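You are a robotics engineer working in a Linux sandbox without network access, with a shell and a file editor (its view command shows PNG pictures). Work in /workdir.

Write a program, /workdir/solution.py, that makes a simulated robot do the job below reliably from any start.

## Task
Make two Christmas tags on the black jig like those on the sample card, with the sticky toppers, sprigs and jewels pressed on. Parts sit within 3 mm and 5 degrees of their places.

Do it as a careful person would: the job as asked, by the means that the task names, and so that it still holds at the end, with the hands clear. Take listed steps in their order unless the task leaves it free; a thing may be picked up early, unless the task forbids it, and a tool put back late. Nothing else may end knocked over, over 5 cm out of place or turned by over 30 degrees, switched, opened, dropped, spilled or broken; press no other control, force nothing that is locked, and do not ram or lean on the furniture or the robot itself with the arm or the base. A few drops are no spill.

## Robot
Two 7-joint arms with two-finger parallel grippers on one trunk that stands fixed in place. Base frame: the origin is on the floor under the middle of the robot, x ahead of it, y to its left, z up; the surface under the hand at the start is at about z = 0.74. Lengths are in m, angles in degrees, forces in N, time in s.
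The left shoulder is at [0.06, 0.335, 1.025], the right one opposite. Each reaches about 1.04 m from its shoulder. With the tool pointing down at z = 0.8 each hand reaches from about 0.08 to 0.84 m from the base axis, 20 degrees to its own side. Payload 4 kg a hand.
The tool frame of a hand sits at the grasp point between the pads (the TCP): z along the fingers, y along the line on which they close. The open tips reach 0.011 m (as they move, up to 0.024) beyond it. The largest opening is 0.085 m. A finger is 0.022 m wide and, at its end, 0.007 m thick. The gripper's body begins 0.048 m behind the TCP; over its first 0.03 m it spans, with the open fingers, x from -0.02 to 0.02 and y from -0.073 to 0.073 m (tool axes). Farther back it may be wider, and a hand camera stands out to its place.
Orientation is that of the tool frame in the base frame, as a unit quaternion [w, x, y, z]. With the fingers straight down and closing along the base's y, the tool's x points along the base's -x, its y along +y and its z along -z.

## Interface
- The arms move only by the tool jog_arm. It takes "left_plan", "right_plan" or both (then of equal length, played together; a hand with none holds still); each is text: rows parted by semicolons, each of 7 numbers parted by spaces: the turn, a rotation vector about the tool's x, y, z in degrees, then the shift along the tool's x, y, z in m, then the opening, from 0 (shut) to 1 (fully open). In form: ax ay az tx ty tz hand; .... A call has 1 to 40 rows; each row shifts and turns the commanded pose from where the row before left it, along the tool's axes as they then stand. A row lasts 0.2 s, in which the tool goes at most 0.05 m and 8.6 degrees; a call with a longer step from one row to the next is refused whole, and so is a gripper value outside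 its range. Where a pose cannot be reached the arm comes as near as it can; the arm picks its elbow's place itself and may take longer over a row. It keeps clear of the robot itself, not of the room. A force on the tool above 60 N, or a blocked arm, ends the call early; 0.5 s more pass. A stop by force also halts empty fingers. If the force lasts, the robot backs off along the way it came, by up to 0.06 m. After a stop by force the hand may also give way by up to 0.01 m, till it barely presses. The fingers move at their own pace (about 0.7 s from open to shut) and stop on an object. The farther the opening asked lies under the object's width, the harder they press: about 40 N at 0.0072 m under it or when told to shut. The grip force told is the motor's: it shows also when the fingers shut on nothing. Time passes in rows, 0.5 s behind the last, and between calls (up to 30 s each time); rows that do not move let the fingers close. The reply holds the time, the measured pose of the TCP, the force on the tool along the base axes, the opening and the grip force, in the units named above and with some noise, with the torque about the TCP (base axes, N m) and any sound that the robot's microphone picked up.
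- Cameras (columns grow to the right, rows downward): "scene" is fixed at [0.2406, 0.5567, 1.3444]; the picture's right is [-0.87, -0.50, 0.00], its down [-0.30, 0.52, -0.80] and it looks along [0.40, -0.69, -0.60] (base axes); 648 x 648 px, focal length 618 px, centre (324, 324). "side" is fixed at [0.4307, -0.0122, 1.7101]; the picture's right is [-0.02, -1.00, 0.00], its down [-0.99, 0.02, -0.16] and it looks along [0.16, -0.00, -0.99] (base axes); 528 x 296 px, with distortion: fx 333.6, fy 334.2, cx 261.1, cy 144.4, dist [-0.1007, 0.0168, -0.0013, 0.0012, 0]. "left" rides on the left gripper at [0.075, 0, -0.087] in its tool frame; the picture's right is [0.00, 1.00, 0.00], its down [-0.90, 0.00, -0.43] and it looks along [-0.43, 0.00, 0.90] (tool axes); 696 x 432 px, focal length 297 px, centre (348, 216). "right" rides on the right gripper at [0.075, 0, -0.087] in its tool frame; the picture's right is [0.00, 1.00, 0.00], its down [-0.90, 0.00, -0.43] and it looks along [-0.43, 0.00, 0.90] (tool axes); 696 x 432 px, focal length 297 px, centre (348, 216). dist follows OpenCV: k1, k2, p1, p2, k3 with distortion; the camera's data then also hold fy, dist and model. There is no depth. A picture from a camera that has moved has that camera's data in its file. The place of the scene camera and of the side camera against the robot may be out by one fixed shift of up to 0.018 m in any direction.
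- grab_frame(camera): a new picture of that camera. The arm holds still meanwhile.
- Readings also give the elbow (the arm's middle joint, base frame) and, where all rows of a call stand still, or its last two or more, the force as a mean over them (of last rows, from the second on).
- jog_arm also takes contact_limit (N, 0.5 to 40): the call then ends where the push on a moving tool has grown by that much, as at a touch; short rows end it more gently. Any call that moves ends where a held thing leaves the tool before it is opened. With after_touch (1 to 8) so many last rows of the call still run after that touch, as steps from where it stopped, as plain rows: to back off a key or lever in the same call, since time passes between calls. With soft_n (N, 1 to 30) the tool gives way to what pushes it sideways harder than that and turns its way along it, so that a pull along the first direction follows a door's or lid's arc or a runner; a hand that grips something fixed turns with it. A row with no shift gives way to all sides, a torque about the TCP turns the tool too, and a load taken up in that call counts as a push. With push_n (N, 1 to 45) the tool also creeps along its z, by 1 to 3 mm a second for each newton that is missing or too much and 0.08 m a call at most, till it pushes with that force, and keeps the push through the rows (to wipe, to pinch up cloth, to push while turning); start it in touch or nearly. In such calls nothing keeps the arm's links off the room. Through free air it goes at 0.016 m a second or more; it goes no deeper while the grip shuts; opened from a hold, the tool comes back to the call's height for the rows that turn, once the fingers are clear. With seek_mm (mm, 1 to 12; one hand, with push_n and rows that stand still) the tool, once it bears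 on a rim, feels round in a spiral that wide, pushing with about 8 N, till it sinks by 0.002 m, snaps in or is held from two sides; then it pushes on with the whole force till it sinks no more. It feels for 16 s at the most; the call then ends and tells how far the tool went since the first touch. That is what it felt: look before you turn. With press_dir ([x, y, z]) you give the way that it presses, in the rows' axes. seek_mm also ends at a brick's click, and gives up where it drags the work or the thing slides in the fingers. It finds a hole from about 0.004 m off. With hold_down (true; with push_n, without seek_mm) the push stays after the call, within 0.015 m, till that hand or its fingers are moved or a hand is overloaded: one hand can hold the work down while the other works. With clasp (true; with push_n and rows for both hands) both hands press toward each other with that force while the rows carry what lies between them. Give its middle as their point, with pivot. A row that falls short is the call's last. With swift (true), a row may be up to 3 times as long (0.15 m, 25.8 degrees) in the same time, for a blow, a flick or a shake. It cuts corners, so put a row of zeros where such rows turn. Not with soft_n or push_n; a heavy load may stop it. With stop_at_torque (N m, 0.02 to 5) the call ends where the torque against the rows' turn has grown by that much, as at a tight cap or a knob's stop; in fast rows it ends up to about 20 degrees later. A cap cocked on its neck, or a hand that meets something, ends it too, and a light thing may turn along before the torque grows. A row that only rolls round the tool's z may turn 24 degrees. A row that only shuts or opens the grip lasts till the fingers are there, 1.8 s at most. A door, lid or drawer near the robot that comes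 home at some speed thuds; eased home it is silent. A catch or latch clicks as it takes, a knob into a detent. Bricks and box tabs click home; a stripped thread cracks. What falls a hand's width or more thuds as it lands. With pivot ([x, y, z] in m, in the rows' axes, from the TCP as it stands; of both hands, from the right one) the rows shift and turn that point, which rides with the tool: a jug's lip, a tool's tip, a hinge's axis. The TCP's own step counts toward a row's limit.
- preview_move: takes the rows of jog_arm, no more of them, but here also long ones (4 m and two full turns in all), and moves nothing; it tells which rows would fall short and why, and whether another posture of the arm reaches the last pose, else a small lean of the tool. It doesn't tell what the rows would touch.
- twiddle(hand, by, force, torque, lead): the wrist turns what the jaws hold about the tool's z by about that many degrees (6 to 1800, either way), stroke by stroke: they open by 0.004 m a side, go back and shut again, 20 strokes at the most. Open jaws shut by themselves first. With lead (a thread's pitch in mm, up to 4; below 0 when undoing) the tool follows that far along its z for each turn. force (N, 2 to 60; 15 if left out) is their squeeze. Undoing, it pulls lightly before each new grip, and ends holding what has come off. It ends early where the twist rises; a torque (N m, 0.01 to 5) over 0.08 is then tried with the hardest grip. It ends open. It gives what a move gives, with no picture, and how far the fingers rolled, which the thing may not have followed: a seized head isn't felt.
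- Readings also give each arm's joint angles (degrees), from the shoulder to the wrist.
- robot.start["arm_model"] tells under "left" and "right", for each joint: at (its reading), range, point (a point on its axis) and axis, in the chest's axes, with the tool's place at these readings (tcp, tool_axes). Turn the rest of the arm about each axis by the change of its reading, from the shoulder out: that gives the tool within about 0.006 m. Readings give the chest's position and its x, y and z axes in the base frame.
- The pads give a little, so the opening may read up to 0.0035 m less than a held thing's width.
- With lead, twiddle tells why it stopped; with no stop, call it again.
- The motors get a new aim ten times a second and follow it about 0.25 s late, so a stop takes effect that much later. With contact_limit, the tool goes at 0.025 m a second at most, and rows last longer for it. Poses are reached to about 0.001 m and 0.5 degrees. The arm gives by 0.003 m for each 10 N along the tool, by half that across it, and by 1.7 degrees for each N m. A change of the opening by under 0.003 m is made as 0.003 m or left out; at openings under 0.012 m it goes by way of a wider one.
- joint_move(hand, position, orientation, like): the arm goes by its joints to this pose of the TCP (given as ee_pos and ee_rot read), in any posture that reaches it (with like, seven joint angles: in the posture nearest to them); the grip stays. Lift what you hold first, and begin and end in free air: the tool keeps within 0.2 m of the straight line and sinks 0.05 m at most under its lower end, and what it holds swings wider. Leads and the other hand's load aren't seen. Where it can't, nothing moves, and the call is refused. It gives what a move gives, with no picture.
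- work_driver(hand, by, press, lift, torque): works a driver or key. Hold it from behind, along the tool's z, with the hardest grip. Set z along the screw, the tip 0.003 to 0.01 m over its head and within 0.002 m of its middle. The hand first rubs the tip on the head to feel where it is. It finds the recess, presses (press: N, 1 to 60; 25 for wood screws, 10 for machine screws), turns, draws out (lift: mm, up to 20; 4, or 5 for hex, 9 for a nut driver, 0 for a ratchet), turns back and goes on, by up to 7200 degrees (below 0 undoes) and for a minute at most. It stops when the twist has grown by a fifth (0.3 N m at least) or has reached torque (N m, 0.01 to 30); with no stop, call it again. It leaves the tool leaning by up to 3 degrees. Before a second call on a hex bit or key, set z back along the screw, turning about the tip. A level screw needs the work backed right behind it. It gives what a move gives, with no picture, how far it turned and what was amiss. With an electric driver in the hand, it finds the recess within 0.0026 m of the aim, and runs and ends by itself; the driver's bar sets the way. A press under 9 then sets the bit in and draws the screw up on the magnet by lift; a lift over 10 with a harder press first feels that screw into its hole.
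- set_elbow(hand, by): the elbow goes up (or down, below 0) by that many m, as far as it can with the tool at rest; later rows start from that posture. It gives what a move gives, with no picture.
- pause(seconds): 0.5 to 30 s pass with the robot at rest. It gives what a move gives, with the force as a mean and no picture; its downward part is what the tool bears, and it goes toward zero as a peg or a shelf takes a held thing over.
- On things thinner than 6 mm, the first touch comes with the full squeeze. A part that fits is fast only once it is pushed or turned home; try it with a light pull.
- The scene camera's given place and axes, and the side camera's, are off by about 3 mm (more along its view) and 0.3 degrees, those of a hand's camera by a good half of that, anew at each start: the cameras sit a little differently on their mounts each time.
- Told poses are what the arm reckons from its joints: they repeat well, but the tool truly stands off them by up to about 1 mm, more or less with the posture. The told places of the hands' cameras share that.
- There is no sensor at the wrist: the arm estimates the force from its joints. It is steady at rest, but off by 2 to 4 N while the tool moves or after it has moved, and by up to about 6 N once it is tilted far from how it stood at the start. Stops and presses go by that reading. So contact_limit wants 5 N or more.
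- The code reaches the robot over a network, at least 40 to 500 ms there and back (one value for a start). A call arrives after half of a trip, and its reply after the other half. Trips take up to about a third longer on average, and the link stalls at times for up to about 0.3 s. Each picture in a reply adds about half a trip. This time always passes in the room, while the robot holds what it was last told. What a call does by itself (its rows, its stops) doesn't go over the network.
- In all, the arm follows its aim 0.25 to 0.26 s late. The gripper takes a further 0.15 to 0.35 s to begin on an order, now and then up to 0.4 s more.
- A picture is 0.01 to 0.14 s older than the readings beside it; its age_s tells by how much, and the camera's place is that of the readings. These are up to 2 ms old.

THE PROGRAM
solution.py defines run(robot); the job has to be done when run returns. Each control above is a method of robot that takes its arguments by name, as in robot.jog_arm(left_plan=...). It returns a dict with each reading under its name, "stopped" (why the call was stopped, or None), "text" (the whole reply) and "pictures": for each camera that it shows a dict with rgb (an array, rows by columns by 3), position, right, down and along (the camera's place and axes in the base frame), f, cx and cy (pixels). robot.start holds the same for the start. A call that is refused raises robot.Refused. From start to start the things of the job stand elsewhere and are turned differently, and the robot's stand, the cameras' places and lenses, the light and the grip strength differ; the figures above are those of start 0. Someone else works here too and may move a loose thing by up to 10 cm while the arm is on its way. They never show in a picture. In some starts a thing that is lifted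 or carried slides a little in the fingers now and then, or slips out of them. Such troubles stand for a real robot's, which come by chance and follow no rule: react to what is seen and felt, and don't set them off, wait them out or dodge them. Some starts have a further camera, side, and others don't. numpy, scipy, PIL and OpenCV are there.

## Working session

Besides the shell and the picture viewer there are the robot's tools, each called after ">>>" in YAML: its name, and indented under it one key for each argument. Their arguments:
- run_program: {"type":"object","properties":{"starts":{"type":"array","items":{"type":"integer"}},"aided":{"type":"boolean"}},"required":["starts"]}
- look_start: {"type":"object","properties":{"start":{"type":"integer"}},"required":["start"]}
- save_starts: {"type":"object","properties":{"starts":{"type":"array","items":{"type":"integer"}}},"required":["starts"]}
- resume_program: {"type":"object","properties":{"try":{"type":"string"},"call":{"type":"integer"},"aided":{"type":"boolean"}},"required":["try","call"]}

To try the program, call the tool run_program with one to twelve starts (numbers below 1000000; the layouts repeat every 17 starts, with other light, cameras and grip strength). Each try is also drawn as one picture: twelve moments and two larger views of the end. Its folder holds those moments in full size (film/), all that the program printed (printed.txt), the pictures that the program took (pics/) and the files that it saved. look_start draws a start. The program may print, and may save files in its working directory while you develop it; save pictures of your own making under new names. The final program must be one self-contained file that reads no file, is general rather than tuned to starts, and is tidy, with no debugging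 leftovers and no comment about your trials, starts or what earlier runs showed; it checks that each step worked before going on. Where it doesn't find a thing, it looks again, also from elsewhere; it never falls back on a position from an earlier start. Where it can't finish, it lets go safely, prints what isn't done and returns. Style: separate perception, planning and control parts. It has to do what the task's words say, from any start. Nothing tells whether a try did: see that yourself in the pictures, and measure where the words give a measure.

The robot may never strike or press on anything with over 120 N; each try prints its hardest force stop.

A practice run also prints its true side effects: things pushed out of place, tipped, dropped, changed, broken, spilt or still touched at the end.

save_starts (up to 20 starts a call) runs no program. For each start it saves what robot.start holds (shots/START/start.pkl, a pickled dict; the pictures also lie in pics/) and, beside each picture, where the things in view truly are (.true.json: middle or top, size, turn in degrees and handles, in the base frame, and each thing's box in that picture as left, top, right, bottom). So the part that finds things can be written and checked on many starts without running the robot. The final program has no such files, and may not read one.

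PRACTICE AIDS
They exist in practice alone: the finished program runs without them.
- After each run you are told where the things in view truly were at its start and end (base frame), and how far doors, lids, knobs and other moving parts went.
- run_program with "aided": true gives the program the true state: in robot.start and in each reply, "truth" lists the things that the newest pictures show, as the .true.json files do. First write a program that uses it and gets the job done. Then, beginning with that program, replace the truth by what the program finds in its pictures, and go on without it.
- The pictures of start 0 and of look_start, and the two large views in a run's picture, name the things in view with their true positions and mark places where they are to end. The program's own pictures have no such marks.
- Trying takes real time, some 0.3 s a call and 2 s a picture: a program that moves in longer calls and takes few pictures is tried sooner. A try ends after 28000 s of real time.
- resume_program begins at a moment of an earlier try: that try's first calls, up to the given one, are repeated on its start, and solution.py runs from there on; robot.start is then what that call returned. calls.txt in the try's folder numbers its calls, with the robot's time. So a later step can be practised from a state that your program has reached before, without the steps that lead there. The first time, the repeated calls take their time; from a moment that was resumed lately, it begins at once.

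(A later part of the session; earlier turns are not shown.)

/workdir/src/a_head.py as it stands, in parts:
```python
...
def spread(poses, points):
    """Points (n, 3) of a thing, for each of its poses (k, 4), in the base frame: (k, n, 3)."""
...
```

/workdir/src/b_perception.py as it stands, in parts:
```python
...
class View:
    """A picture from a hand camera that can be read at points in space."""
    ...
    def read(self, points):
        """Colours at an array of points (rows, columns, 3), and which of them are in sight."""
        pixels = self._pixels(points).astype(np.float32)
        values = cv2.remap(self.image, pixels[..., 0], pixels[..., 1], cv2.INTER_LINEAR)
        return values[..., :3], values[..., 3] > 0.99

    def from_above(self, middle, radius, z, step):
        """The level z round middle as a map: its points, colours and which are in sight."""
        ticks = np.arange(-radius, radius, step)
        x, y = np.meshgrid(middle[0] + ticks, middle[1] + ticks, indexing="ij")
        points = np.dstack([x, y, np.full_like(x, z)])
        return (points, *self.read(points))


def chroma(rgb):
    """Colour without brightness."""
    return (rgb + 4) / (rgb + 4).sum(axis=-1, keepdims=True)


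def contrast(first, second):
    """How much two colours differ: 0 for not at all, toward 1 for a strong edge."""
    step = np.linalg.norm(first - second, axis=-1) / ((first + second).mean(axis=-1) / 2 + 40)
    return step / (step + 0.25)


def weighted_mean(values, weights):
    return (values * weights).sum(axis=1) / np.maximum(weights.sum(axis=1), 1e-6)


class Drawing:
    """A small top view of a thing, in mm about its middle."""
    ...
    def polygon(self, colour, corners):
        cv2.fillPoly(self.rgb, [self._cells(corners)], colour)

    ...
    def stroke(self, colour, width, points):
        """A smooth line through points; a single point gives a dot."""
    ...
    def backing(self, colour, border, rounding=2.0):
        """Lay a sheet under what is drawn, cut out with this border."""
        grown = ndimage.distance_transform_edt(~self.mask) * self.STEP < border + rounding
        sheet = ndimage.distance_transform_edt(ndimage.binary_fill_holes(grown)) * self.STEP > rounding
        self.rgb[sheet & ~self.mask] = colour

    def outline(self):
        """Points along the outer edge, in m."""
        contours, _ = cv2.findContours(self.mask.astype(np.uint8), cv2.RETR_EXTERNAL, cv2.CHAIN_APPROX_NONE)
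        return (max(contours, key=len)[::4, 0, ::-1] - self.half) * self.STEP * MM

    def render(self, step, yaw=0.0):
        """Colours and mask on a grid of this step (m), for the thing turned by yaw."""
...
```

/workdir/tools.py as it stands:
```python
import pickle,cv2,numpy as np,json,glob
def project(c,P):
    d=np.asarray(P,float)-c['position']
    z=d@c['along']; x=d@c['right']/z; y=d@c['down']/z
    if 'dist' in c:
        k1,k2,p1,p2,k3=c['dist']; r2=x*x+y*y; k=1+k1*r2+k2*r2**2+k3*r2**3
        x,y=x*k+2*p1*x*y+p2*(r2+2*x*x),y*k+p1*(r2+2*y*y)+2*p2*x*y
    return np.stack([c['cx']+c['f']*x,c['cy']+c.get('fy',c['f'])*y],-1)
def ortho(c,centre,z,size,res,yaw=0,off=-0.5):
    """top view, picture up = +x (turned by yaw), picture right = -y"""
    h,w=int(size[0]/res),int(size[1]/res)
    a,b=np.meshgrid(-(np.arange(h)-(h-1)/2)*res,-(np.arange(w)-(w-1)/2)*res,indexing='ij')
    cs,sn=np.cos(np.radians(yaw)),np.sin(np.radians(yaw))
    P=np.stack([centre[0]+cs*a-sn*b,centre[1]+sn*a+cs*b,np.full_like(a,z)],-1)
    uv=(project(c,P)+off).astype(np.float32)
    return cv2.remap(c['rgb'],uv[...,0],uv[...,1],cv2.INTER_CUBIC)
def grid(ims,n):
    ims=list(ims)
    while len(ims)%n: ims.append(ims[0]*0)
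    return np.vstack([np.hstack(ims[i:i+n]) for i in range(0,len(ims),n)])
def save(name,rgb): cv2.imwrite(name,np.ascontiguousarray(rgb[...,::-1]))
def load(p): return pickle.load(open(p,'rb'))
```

```bash
cd /workdir; cat > src/c_models.py <<'EOF'
# --------------------------------------------------------------------------------------
# Perception: how things look, and where they lie
# --------------------------------------------------------------------------------------

class Shape:
    """A flat thing. Subclasses say how well poses of it fit a picture."""
    symmetry = 1
    map_step = 0.7 * MM
    good = 0.6

    def __init__(self, name, drawing, height):
        self.name, self.drawing, self.height = name, drawing, height
        self.outline = drawing.outline()
        self.radius = np.linalg.norm(self.outline, axis=1).max()

    def score(self, view, poses, blur):
        """For each pose a measure to maximise; blur (m) widens its peak."""
        raise NotImplementedError

    def quality(self, view, pose):
        """From 0 to 1: how surely the thing is seen at this pose."""
        raise NotImplementedError

    def features(self, rgb):
        return rgb

    def template(self, yaw):
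        return self.drawing.render(self.map_step, yaw)

    def likeness(self, rgb, seen, yaws):
        """For each cell of a map, how like the thing it looks, and at which yaw."""
        image = self.features(rgb).astype(np.float32)
        image[~seen] = image[seen].mean(axis=0)
        maps = []
        for yaw in yaws:
            colours, mask = self.template(yaw)
            padded = cv2.copyMakeBorder(image, *[len(mask) // 2] * 4, cv2.BORDER_REPLICATE)
            match = cv2.matchTemplate(padded, self.features(colours).astype(np.float32),
                                      cv2.TM_CCOEFF_NORMED, mask=mask.astype(np.uint8))
            maps.append(np.where(np.abs(match) <= 1, match, 0))
        return np.max(maps, axis=0), np.asarray(yaws)[np.argmax(maps, axis=0)]

    def ring(self, z):
        return np.c_[self.outline, np.full(len(self.outline), z)]


class Printed(Shape):
    """A thing known by the picture on its face."""

    def __init__(self, name, drawing, height, face):
        super().__init__(name, drawing, height)
        step = np.sqrt(drawing.mask.sum() / 1400) * drawing.STEP * MM
        colours, mask = drawing.render(step)
        cells = np.argwhere(mask) - len(mask) // 2
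        self.points = np.c_[cells * step, np.full(len(cells), face)]
        self.colours = colours[mask]

    def score(self, view, poses, blur=0):
        rgb, seen = view.read(spread(poses, self.points))
        weights = seen[..., None].astype(np.float32)
        found, wanted = ((c - weighted_mean(c, weights)[:, None]) * weights for c in (rgb, self.colours[None]))
        norm = np.sqrt((found ** 2).sum(axis=(1, 2)) * (wanted ** 2).sum(axis=(1, 2)))
        return (found * wanted).sum(axis=(1, 2)) / (norm + 1) * np.minimum(seen.mean(axis=1) / 0.45, 1)

    def quality(self, view, pose):
        rgb, seen = view.read(spread(pose, self.points))
        if not seen.any():
            return 0.0
        off_colour = np.linalg.norm(chroma(rgb[seen].mean(axis=0)) - chroma(self.colours[seen[0]].mean(axis=0)))
        return float(self.score(view, pose)[0] - 6 * max(off_colour - 0.08, 0))


class Edged(Shape):
    """A thing known by its edges: rows of x, y, z, the outward normal's x and y, and the
    depth of a wall under the edge that looks like the top."""

    def __init__(self, name, drawing, height, edges):
        super().__init__(name, drawing, height)
        self.edges = edges

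    def _strength(self, view, poses, width, shift=0.0):
        """Contrast across each edge, moved outward by shift, and whether it is in sight."""
        points = spread(poses, self.edges[:, :3])
        normals = spread(poses, self.edges[:, :3] + np.pad(self.edges[:, 3:5], ((0, 0), (0, 1)))) - points
        faces_camera = ((view.origin - points) * normals).sum(axis=-1) > 0
        points[..., 2] -= faces_camera * self.edges[:, 5]
        inner, inner_seen = view.read(points + (shift - width) * normals)
        outer, outer_seen = view.read(points + (shift + width) * normals)
        return contrast(inner, outer), inner_seen & outer_seen

    def score(self, view, poses, blur):
        width = max(blur, np.linalg.norm(view.origin - np.atleast_2d(poses)[0, :3]) / view.focal)
        strength, seen = self._strength(view, poses, width)
        return weighted_mean(strength, seen) * np.minimum(seen.mean(axis=1) / 0.3, 1)

    def quality(self, view, pose):
        """The share of the edges that are stronger than what lies just beside them."""
        width = 1.2 * np.linalg.norm(view.origin - pose[:3]) / view.focal
        strength, seen = self._strength(view, pose, width)
        beside = np.maximum(*(self._strength(view, pose, width, side * 3 * width)[0] for side in (-1, 1)))
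        sharp = (strength > beside) & (strength > 0.25)
        return float(weighted_mean(sharp, seen)[0] * min(seen.mean() / 0.3, 1))


class Tag(Edged):
    map_step = 1.5 * MM

    def features(self, rgb):
        return chroma(rgb)

    def template(self, yaw):
        """The tag within a neutral border."""
        colours, mask = super().template(yaw)
        colours[~mask] = 100
        return colours, ndimage.binary_dilation(mask, iterations=4)

    def quality(self, view, pose):
        colours, mask = self.drawing.render(4 * MM)
        cells = np.argwhere(mask) - len(mask) // 2
        rgb, seen = view.read(spread(pose, np.c_[cells * 4 * MM, np.full(len(cells), self.height)]))
        alike = np.linalg.norm(chroma(rgb) - chroma(colours[mask]), axis=-1) < 0.17
        return super().quality(view, pose) * min(weighted_mean(alike, seen)[0] / 0.5, 1)


class Jewel(Edged):
    """A round faceted stone, known by the rim of its crown and by its colour."""
    symmetry = 10
    map_step = 0.6 * MM
    RADIUS, WALL, HEIGHT = 6.0 * MM, 3.3 * MM, 6.5 * MM

    def __init__(self, name, colour, colour_range):
        drawing = Drawing(8)
        drawing.stroke(colour, 2 * self.RADIUS / MM, [(0, 0)])
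        super().__init__(name, drawing, self.HEIGHT, circle_edges((0, 0), self.RADIUS, self.WALL, 64))
        self.tint, self.colour_range = chroma(np.array(colour, float)), colour_range

    def _has_colour(self, rgb):
        return (np.linalg.norm(chroma(rgb) - self.tint, axis=-1) < self.colour_range) & (rgb.max(axis=-1) > 45)

    def likeness(self, rgb, seen, yaws):
        ring = np.zeros(seen.shape, np.float32)
        reach = self.RADIUS / self.map_step

        def shifted(image, offset):
            return cv2.warpAffine(image, np.c_[np.eye(2), -offset[::-1]], seen.shape[::-1])

        for normal in self.edges[::4, 3:5]:
            ring += contrast(shifted(rgb, normal * (reach - 2)), shifted(rgb, normal * (reach + 2))) / 16
        disc = self.drawing.render(self.map_step)[1].astype(np.float32)
        coloured = cv2.filter2D((self._has_colour(rgb) & seen).astype(np.float32), -1, disc / disc.sum())
        return ring * np.minimum(coloured / 0.6, 1), np.full(seen.shape, yaws[len(yaws) // 2])

    def quality(self, view, pose):
        crown = np.vstack([circle_edges((0, 0), r * MM, 5 * MM, 8 * r)[:, :3] for r in (1, 2, 3, 4)])
        rgb, seen = view.read(spread(pose, crown))
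        return super().quality(view, pose) * min(weighted_mean(self._has_colour(rgb), seen)[0] / 0.5, 1)


def circle_edges(middle, radius, z, count):
    angles = np.arange(count) * 2 * np.pi / count
    normals = np.c_[np.cos(angles), np.sin(angles)]
    return np.c_[middle + radius * normals, np.full(count, z), normals, np.zeros(count)]


def polygon_edges(corners, z, wall):
    """Edge samples along a polygon (mm, anticlockwise), leaving out its rounded corners."""
    corners, rows = np.array(corners, float) * MM, []
    for start, end in zip(corners, np.roll(corners, -1, axis=0)):
        length = np.linalg.norm(end - start)
        along = (end - start) / length
        rows += [[*(start + s * along), z, along[1], -along[0], wall]
                 for s in np.linspace(2.5 * MM, length - 2.5 * MM, int(length / MM))]
    return np.array(rows)


def rectangle(y, half_x, half_y):
    return [(half_x, y - half_y), (half_x, y + half_y), (-half_x, y + half_y), (-half_x, y - half_y)]


TAG_CORNERS = [(53, -14), (53, 14), (37.5, 29), (-53, 29), (-53, -29), (37.5, -29)]
BURGUNDY = [(110, 28, 42)]
RAINBOW = [(175, 115, 162), (152, 110, 147), (122, 102, 127), (104, 117, 126), (105, 139, 129), (122, 153, 109),
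           (163, 163, 95), (179, 146, 92), (182, 133, 107), (180, 117, 119), (195, 125, 134)]
JOY_SCRIPT = [
    [(13.9, 12.6), (4.1, 12.1), (-10.0, 11.1), (-19.8, 13.6), (-23.0, 18.6), (-19.5, 21.6), (-13.6, 18.4),
     (-8.9, 12.6), (-1.6, 4.4)],
    [(-2.1, 3.7), (-1.4, 5.0), (13.5, 6.0), (14.8, 2.1), (6.7, 0.0), (-0.1, 0.5), (-2.3, 2.5)],
    [(1.6, -1.3), (4.9, -4.8)],
    [(19.6, -3.8), (16.2, -4.5), (7.7, -4.4), (4.4, -8.0), (7.8, -11.3)],
    [(23.2, -9.8), (17.2, -9.9), (3.4, -11.7), (-9.5, -9.7), (-12.8, -4.6), (-8.5, -1.9), (-1.4, -7.4),
     (1.3, -10.9), (13.2, -20.8), (20.4, -20.3), (22.2, -17.7)]]


def draw_tag(drawing, bands, x=0, y=0):
    """A tag whose colour runs through the bands from its foot to its hole."""
    blank = Drawing(drawing.half * drawing.STEP)
    blank.polygon((1, 1, 1), np.add(TAG_CORNERS, (x, y)))
    rows, columns = np.nonzero(blank.mask)
    along = (rows - drawing.half) * drawing.STEP - x
    for channel, values in enumerate(np.transpose(bands)):
        drawing.rgb[rows, columns, channel] = np.interp(along, np.linspace(-50, 50, len(bands)), values)


def make_tag(name, bands):
    drawing = Drawing(70)
    draw_tag(drawing, bands)
    hole = circle_edges((PAD_PINS[0, 0], 0), 2.85 * MM, 2 * MM, 16)
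    return Tag(name, drawing, 2 * MM, np.vstack([polygon_edges(TAG_CORNERS, 2 * MM, 2 * MM), hole]))


def make_topper(name, script, sheet, scale):
    drawing = Drawing(36)
    drawing.stroke(script, 3.4 * scale, [(17.7 * scale, 12.8 * scale)])
    for line in JOY_SCRIPT:
        drawing.stroke(script, 2.3 * scale, np.multiply(line, scale))
    drawing.backing(sheet, 1.6)
    return Printed(name, drawing, 5.4 * MM, 5.4 * MM)


def make_berry_sprig():
    drawing, green, red = Drawing(22), (40, 100, 60), (170, 25, 32)
    drawing.stroke(green, 1.2, [(0, 15.6), (0, -11.5)])
    for side in (-1, 1):
        drawing.stroke(green, 4.0, [(1.4 * side, 8.7), (4.2 * side, 4.6)])
        drawing.stroke(green, 3.9, [(1.3 * side, 1.6), (3.9 * side, -2.7)])
        drawing.stroke(red, 4.9, [(3.2 * side, -8.9)])
    drawing.stroke(red, 4.9, [(0, -13.9)])
    drawing.backing((200, 198, 188), 1.5)
    return Printed("berry sprig", drawing, 5.0 * MM, 4.6 * MM)


def make_fir_sprig():
    drawing, white = Drawing(22), (200, 198, 188)
    drawing.stroke(white, 1.25, [(0, 14.8), (0, -14.2)])
    for k, side in itertools.product(range(8), (-1, 1)):
        drawing.stroke(white, 1.25, [(0, 11.5 - 3.49 * k), ((6.2 - 0.6 * k) * side, 6.9 - 3.1 * k)])
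    drawing.backing((25, 68, 40), 1.1)
    return Printed("fir sprig", drawing, 5.0 * MM, 5.0 * MM)


def make_jig():
    drawing, plate, pads = Drawing(125), rectangle(0, 66, 89), [rectangle(y, 50, 25) for y in (-43, 43)]
    drawing.polygon((110, 120, 122), rectangle(0, 74, 97))
    drawing.polygon((48, 50, 54), plate)
    for pad in pads:
        drawing.polygon((125, 126, 134), pad)
    edges = [polygon_edges(plate, 8.2 * MM, 8.2 * MM)[::2]] + [polygon_edges(pad, PAD_TOP, 0) for pad in pads]
    jig = Edged("jig", drawing, PAD_TOP, np.vstack(edges))
    jig.map_step = 2 * MM
    return jig


def make_sample_card():
    drawing, card = Drawing(115), rectangle(0, 62, 80)
    drawing.polygon((110, 120, 122), rectangle(0, 70, 88))
    drawing.polygon((200, 198, 186), card)
    draw_tag(drawing, RAINBOW, 5, 39)
    draw_tag(drawing, BURGUNDY, 5, -39)
    shape = Edged("sample card", drawing, CARD_TOP, polygon_edges(card, CARD_TOP, 0))
    shape.map_step = 2 * MM
    return shape


JIG = make_jig()
SAMPLE_CARD = make_sample_card()
RAINBOW_TAG = make_tag("rainbow tag", RAINBOW)
BURGUNDY_TAG = make_tag("burgundy tag", BURGUNDY)
WHITE_TOPPER = make_topper("white topper", (220, 216, 205), (148, 142, 154), 1.0)
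GOLD_TOPPER = make_topper("gold topper", (185, 155, 90), (110, 62, 72), 0.985)
BERRY_SPRIG = make_berry_sprig()
FIR_SPRIG = make_fir_sprig()
SILVER_JEWEL = Jewel("silver jewel", (150, 150, 154), 0.07)
GOLD_JEWEL = Jewel("gold jewel", (180, 130, 24), 0.12)


def refine(shape, views, pose, start=0.8 * MM, free_height=False):
    """Climb from pose to the best fit of the shape in all the views."""
    ray = pose[:3] - np.mean([view.origin for view in views], axis=0)
    moves = [[1, 0, 0, 0], [0, 1, 0, 0]]
    if shape.symmetry == 1:
        moves.append([0, 0, 0, 1 / shape.radius])
    if free_height:
        moves.append([*(2 * ray / ray[2]), 0])
    moves = np.array(list(itertools.product((0, -1, 1), repeat=len(moves)))) @ np.array(moves)
    step = start
    while step > 0.04 * MM:
        for _ in range(8):
            poses = pose + step * moves
            best = np.argmax(sum(shape.score(view, poses, step) for view in views))
            pose = poses[best]
            if best == 0:
                break
        step /= 2
    return pose


def track(shape, view, guess, reach=6 * MM, swing=np.radians(12)):
    """The best pose of the shape near a guess, and its quality."""
    step = 1 * MM if shape.radius < 40 * MM else 1.5 * MM
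    shifts = step * np.arange(-int(reach / step), int(reach / step) + 1)
    count = int(swing * shape.radius / step / 1.5) if shape.symmetry == 1 else 0
    turns = swing * np.arange(-count, count + 1) / max(count, 1)
    poses = guess + np.array(list(itertools.product(shifts, shifts, [0], turns)))
    scores = np.concatenate([shape.score(view, poses[i:i + 200], step) for i in range(0, len(poses), 200)])
    pose = refine(shape, [view], poses[np.argmax(scores)], step / 2)
    return pose, shape.quality(view, pose)


def search(shape, view, middle, radius, yaw_range=np.radians(24), count=3):
    """Poses of the shape at the height of middle and within radius of it, with their
    qualities, best first."""
    points, rgb, seen = view.from_above(middle, radius + shape.radius, middle[2] + 0.7 * shape.height, shape.map_step)
    if seen.mean() < 0.01:
        return []
    steps = int(np.ceil(yaw_range / np.radians(8)))
    likeness, yaws = shape.likeness(rgb, seen, middle[3] + yaw_range * np.arange(-steps, steps + 1) / max(steps, 1))
    likeness[~seen | (np.linalg.norm(points[..., :2] - middle[:2], axis=-1) > radius)] = 0
    peaks = np.argwhere((likeness == ndimage.maximum_filter(likeness, int(1.5 * shape.radius / shape.map_step)))
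                        & (likeness > 0.25))
    found = []
    for cell in sorted(map(tuple, peaks), key=lambda cell: -likeness[cell])[:count]:
        pose = refine(shape, [view], np.r_[points[cell][:2], middle[2], yaws[cell]], 2 * shape.map_step)
        found.append((pose, shape.quality(view, pose)))
    return sorted(found, key=lambda item: -item[1])


EOF
cat > build.sh <<'EOF'
#!/bin/bash
cd /workdir; cat src/[a-h]_*.py > main.py
cp main.py solution.py
if [ -n "$1" ]; then cat "$1" >> solution.py; fi
EOF
chmod +x build.sh; cat src/[a-h]_*.py > main.py
cat > tmp/t1.py <<'EOF'
import sys,time; sys.path.insert(0,'.')
t=time.time()
from main import *
print('import',time.time()-t)
import tools as T
from tools import load,save,grid
V=load('tmp/v11.pkl')
def mk(n,pic=None):
    d=load(f'runs/004_start11/{n}.pkl');s=d['state'];q=s['right_ee_rot']
    return View(pic or V[n],(np.array(s['right_ee_pos']),Rotation.from_quat(q[1:]+q[:1]).as_matrix()),s['right_grip_width'],np.zeros(3))
def fmt(p): return '%.1f %.1f %.1f %.1f'%(*(p[:3]*1e3),np.degrees(p[3]))
ims=[]
for w in ['85','58','35','12']:
    v=mk('fing_'+w,load(f'runs/004_start11/fing_{w}.pkl')['pictures']['right']);im=255*(v.image[...,:3]/255)**.6;im[...,0]+=60*(1-v.image[...,3]);ims.append(im.clip(0,255).astype(np.uint8)[180:])
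for yaw in (0,0.4):
    r=[cv2.resize(s.template(yaw)[0],(174,174),interpolation=cv2.INTER_NEAREST).clip(0,255).astype(np.uint8) for s in [JIG,SAMPLE_CARD,RAINBOW_TAG,WHITE_TOPPER,GOLD_TOPPER,BERRY_SPRIG,FIR_SPRIG,GOLD_JEWEL]]
    ims2=np.hstack(r) if yaw==0 else np.vstack([ims2,np.hstack(r)])
save('tmp/m.png',np.vstack([grid(ims,2),ims2]))
for sh,g,c in [(JIG,'jig',(0.525,-0.025,0.74)),(SAMPLE_CARD,'sb',(0.685,-0.025,0.74)),(BURGUNDY_TAG,'btag',(0.659,-0.264,0.762)),(RAINBOW_TAG,'rtag',(0.561,0.198,0.762)),(GOLD_TOPPER,'gtop',(0.508,-0.237,0.762)),(WHITE_TOPPER,'wtop',(0.418,0.142,0.762)),(BERRY_SPRIG,'berry',(0.552,0.123,0.762)),(FIR_SPRIG,'berry',(0.607,0.133,0.762)),(SILVER_JEWEL,'berry',(0.498,0.114,0.762)),(GOLD_JEWEL,'gj',(0.581,-0.194,0.762)),
  (BURGUNDY_TAG,'sb',(0.69,-0.065,0.742)),(GOLD_TOPPER,'sb',(0.69,-0.065,0.744)),(RAINBOW_TAG,'sr',(0.69,0.015,0.742)),(WHITE_TOPPER,'sr',(0.69,0.015,0.744)),(BERRY_SPRIG,'sr',(0.66,0.015,0.744)),(FIR_SPRIG,'sr',(0.71,0.015,0.744)),(SILVER_JEWEL,'sr',(0.66,0,0.744))]:
    print(sh.name,c); vs=[]
    for y in [0,90,180,270]:
        n=f'{g}_{y}'
        if n not in V: continue
        v=mk(n);t=time.time();f=search(sh,v,np.r_[c,0],0.04)
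        if not f: print('  none');continue
        p=refine(sh,[v],f[0][0],0.4*MM,True)
        print('  ',n,fmt(f[0][0]),[round(q,2) for _,q in f],'| freez',fmt(p),'%.1fs'%(time.time()-t))
        if f[0][1]>0.5: vs.append(v);last=f[0][0]
    if vs: print('   joint',fmt(refine(sh,vs,last,0.4*MM,True)))
for n in ['sb_0','sb_90','sb_180','sb_270']: print([(fmt(p),round(q,2)) for p,q in search(GOLD_JEWEL,mk(n),np.r_[0.69,-0.065,0.744,0],0.06,count=6)])
EOF
python3 tmp/t1.py
```

```text
import 0.7083895206451416
jig (0.525, -0.025, 0.74)
   jig_0 524.9 -24.6 740.0 0.0 [1.0] | freez 524.8 -24.6 740.2 0.0 0.8s
   jig_90 524.6 -24.6 740.0 0.2 [0.88] | freez 524.8 -24.4 740.3 0.1 0.8s
   jig_180 524.3 -24.4 740.0 -0.0 [0.89] | freez 524.5 -24.5 740.4 -0.1 0.8s
   jig_270 524.6 -24.6 740.0 -0.1 [0.91] | freez 524.5 -24.4 739.7 0.1 0.8s
   joint 524.7 -24.6 740.3 0.1
sample card (0.685, -0.025, 0.74)
   sb_0 684.5 -24.3 740.0 0.1 [0.64] | freez 684.4 -24.4 740.4 0.0 0.6s
   sb_90 684.5 -24.7 740.0 0.0 [0.96] | freez 684.5 -24.4 740.4 0.0 0.6s
   sb_180 684.5 -24.4 740.0 0.0 [1.0] | freez 684.6 -24.5 740.4 0.0 0.6s
   sb_270 684.5 -24.3 740.0 0.0 [0.94] | freez 684.5 -24.6 740.4 -0.0 0.6s
   joint 684.5 -24.5 740.4 0.0
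burgundy tag (0.659, -0.264, 0.762)
   btag_0 658.4 -264.1 762.0 2.1 [0.87] | freez 658.4 -264.1 761.9 2.1 0.3s
   btag_90 658.4 -264.0 762.0 2.1 [0.86] | freez 658.4 -264.0 761.9 2.1 0.3s
   btag_180 658.4 -264.1 762.0 2.1 [0.89] | freez 658.4 -264.1 762.0 2.1 0.3s
   btag_270 658.4 -264.1 762.0 2.1 [0.91] | freez 658.4 -264.1 762.0 2.1 0.3s
   joint 658.4 -264.1 761.9 2.1
rainbow tag (0.561, 0.198, 0.762)
   rtag_90 560.1 198.3 762.0 9.2 [1.0] | freez 560.1 198.4 762.2 9.2 0.3s
   rtag_180 560.1 198.5 762.0 9.1 [0.99] | freez 560.2 198.4 762.4 9.2 0.3s
   joint 560.1 198.4 762.3 9.2
gold topper (0.508, -0.237, 0.762)
   gtop_0 507.1 -236.6 762.0 1.2 [0.82] | freez 506.8 -236.6 762.7 1.3 0.3s
   gtop_90 507.0 -236.6 762.0 0.9 [0.76] | freez 507.0 -236.4 762.6 1.0 0.3s
   gtop_180 507.1 -236.6 762.0 1.0 [0.8] | freez 507.4 -236.6 762.9 1.1 0.3s
   gtop_270 507.0 -236.6 762.0 1.0 [0.71] | freez 507.1 -236.8 762.6 1.2 0.3s
   joint 507.1 -236.6 762.1 1.1
white topper (0.418, 0.142, 0.762)
   wtop_0 417.1 141.9 762.0 8.9 [0.79] | freez 417.1 141.9 762.1 8.9 0.3s
   wtop_90 417.1 141.8 762.0 9.0 [0.89] | freez 417.1 141.8 762.0 9.0 0.3s
   wtop_180 417.0 141.9 762.0 8.9 [0.94] | freez 417.0 141.9 761.9 8.9 0.3s
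   wtop_270 417.1 141.9 762.0 9.1 [0.79] | freez 417.1 141.9 761.9 9.1 0.3s
   joint 417.1 141.9 762.2 9.0
berry sprig (0.552, 0.123, 0.762)
   berry_0 552.0 123.4 762.0 9.0 [0.94, 0.17] | freez 552.2 123.4 761.5 9.1 0.3s
   berry_90 551.9 123.4 762.0 9.1 [0.94, 0.3] | freez 551.9 123.1 761.3 9.1 0.3s
   berry_180 551.9 123.4 762.0 9.1 [0.93, 0.25] | freez 551.7 123.4 761.5 9.1 0.3s
   berry_270 552.0 123.4 762.0 9.0 [0.9, 0.33, 0.29] | freez 552.0 123.7 761.3 9.0 0.3s
   joint 551.9 123.4 762.1 9.1
fir sprig (0.607, 0.133, 0.762)
   berry_0 606.2 133.0 762.0 9.2 [0.87] | freez 605.8 133.0 762.5 9.2 0.2s
   berry_90 606.2 133.0 762.0 9.1 [0.94, -0.07] | freez 605.7 133.3 762.9 9.1 0.3s
   berry_180 606.2 133.0 762.0 9.1 [0.96] | freez 606.1 132.9 762.9 9.1 0.2s
   berry_270 606.2 133.0 762.0 9.1 [0.92, -0.1] | freez 605.8 132.6 762.9 9.1 0.2s
   joint 606.2 133.0 762.1 9.1
silver jewel (0.498, 0.114, 0.762)
   berry_0 495.1 111.2 762.0 0.0 [0.42, 0.31, 0.27] | freez 495.3 111.3 762.9 0.0 0.0s
   berry_90 497.2 114.0 762.0 0.0 [0.47, 0.37, 0.27] | freez 495.1 111.6 757.0 0.0 0.0s
   berry_180 496.9 114.2 762.0 0.0 [0.7, 0.19, 0.1] | freez 497.4 114.3 762.7 0.0 0.0s
   berry_270 498.9 113.6 762.0 0.0 [0.67, 0.28, 0.22] | freez 498.3 114.0 761.0 0.0 0.0s
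   joint 499.3 113.5 763.3 0.0
gold jewel (0.581, -0.194, 0.762)
   gj_0 580.9 -194.0 762.0 0.0 [0.73] | freez 581.4 -194.1 760.6 0.0 0.0s
   gj_90 580.8 -193.7 762.0 0.0 [0.73] | freez 580.8 -193.5 762.6 0.0 0.0s
   gj_180 580.9 -194.0 762.0 0.0 [0.81] | freez 579.5 -194.0 758.5 0.0 0.0s
   gj_270 580.7 -193.9 762.0 0.0 [0.69] | freez 580.7 -194.2 762.7 0.0 0.0s
   joint 580.8 -194.0 761.9 0.0
burgundy tag (0.69, -0.065, 0.742)
   sb_0 690.5 -67.4 742.0 0.0 [0.97] | freez 690.5 -67.4 741.6 0.0 0.3s
   sb_90 690.4 -67.4 742.0 0.2 [1.0] | freez 690.5 -67.6 741.6 0.0 0.3s
   sb_180 690.6 -67.5 742.0 -0.0 [0.98] | freez 690.5 -67.5 741.7 0.1 0.3s
   sb_270 690.4 -67.5 742.0 -0.1 [1.0] | freez 690.5 -67.4 741.6 -0.1 0.3s
   joint 690.5 -67.5 741.6 0.1
gold topper (0.69, -0.065, 0.744)
   sb_0 686.3 -67.2 744.0 -1.1 [0.82] | freez 685.9 -67.2 745.1 -1.0 0.3s
   sb_90 686.3 -67.2 744.0 -1.1 [0.75] | freez 686.3 -66.9 744.9 -1.0 0.3s
   sb_180 686.5 -67.2 744.0 -1.1 [0.81] | freez 687.0 -67.2 745.4 -0.8 0.3s
   sb_270 686.3 -67.3 744.0 -1.3 [0.74] | freez 686.3 -67.7 745.3 -1.2 0.3s
   joint 686.4 -67.2 743.9 -1.1
rainbow tag (0.69, 0.015, 0.742)
   sr_90 695.4 26.8 742.0 0.0 [0.41] | freez 694.9 26.8 744.4 -0.1 0.3s
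   sr_180 690.4 18.7 742.0 0.0 [0.75] | freez 690.5 18.7 742.2 0.0 0.3s
   joint 690.5 18.7 742.2 0.0
white topper (0.69, 0.015, 0.744)
   sr_90 686.3 18.7 744.0 -0.1 [0.9] | freez 686.3 18.6 743.7 -0.2 0.3s
   sr_180 686.5 18.6 744.0 0.0 [0.94] | freez 686.4 18.6 743.8 0.0 0.3s
   joint 686.4 18.7 743.8 -0.1
berry sprig (0.66, 0.015, 0.744)
   sr_90 649.5 27.0 744.0 -0.1 [0.93, 0.39, 0.36] | freez 649.4 26.9 743.5 0.0 0.3s
   sr_180 649.5 27.0 744.0 0.1 [0.9, 0.38, 0.36] | freez 649.6 27.0 744.2 0.1 0.3s
   joint 649.5 27.0 743.9 -0.0
fir sprig (0.71, 0.015, 0.744)
   sr_90 721.4 22.0 744.0 7.8 [0.95, 0.28] | freez 721.1 22.2 744.9 8.0 0.2s
   sr_180 721.4 22.0 744.0 8.0 [0.97, 0.28] | freez 721.5 21.9 745.0 8.0 0.3s
   joint 721.4 21.9 743.9 8.0
silver jewel (0.66, 0, 0.744)
   sr_90 630.2 -7.9 744.0 0.0 [0.52, 0.44, 0.38] | freez 630.0 -8.1 743.6 0.0 0.0s
   sr_180 631.9 -9.4 744.0 0.0 [0.59, 0.44, 0.41] | freez 632.0 -9.3 744.2 0.0 0.0s
   joint 628.8 -10.0 740.3 0.0
[('661.4 -84.5 744.0 0.0', 1.0), ('649.5 -61.5 744.0 0.0', 0.91), ('722.0 -53.3 744.0 0.0', 0.86)]
[('649.4 -61.5 744.0 0.0', 0.98), ('661.5 -84.7 744.0 0.0', 0.83), ('721.7 -53.5 744.0 0.0', 0.73)]
[('661.4 -84.6 744.0 0.0', 1.0), ('649.2 -61.5 744.0 0.0', 0.86), ('721.7 -53.4 744.0 0.0', 0.84)]
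[('661.6 -84.4 744.0 0.0', 0.94), ('721.6 -53.3 744.0 0.0', 0.92), ('649.4 -61.2 744.0 0.0', 0.89)]
```

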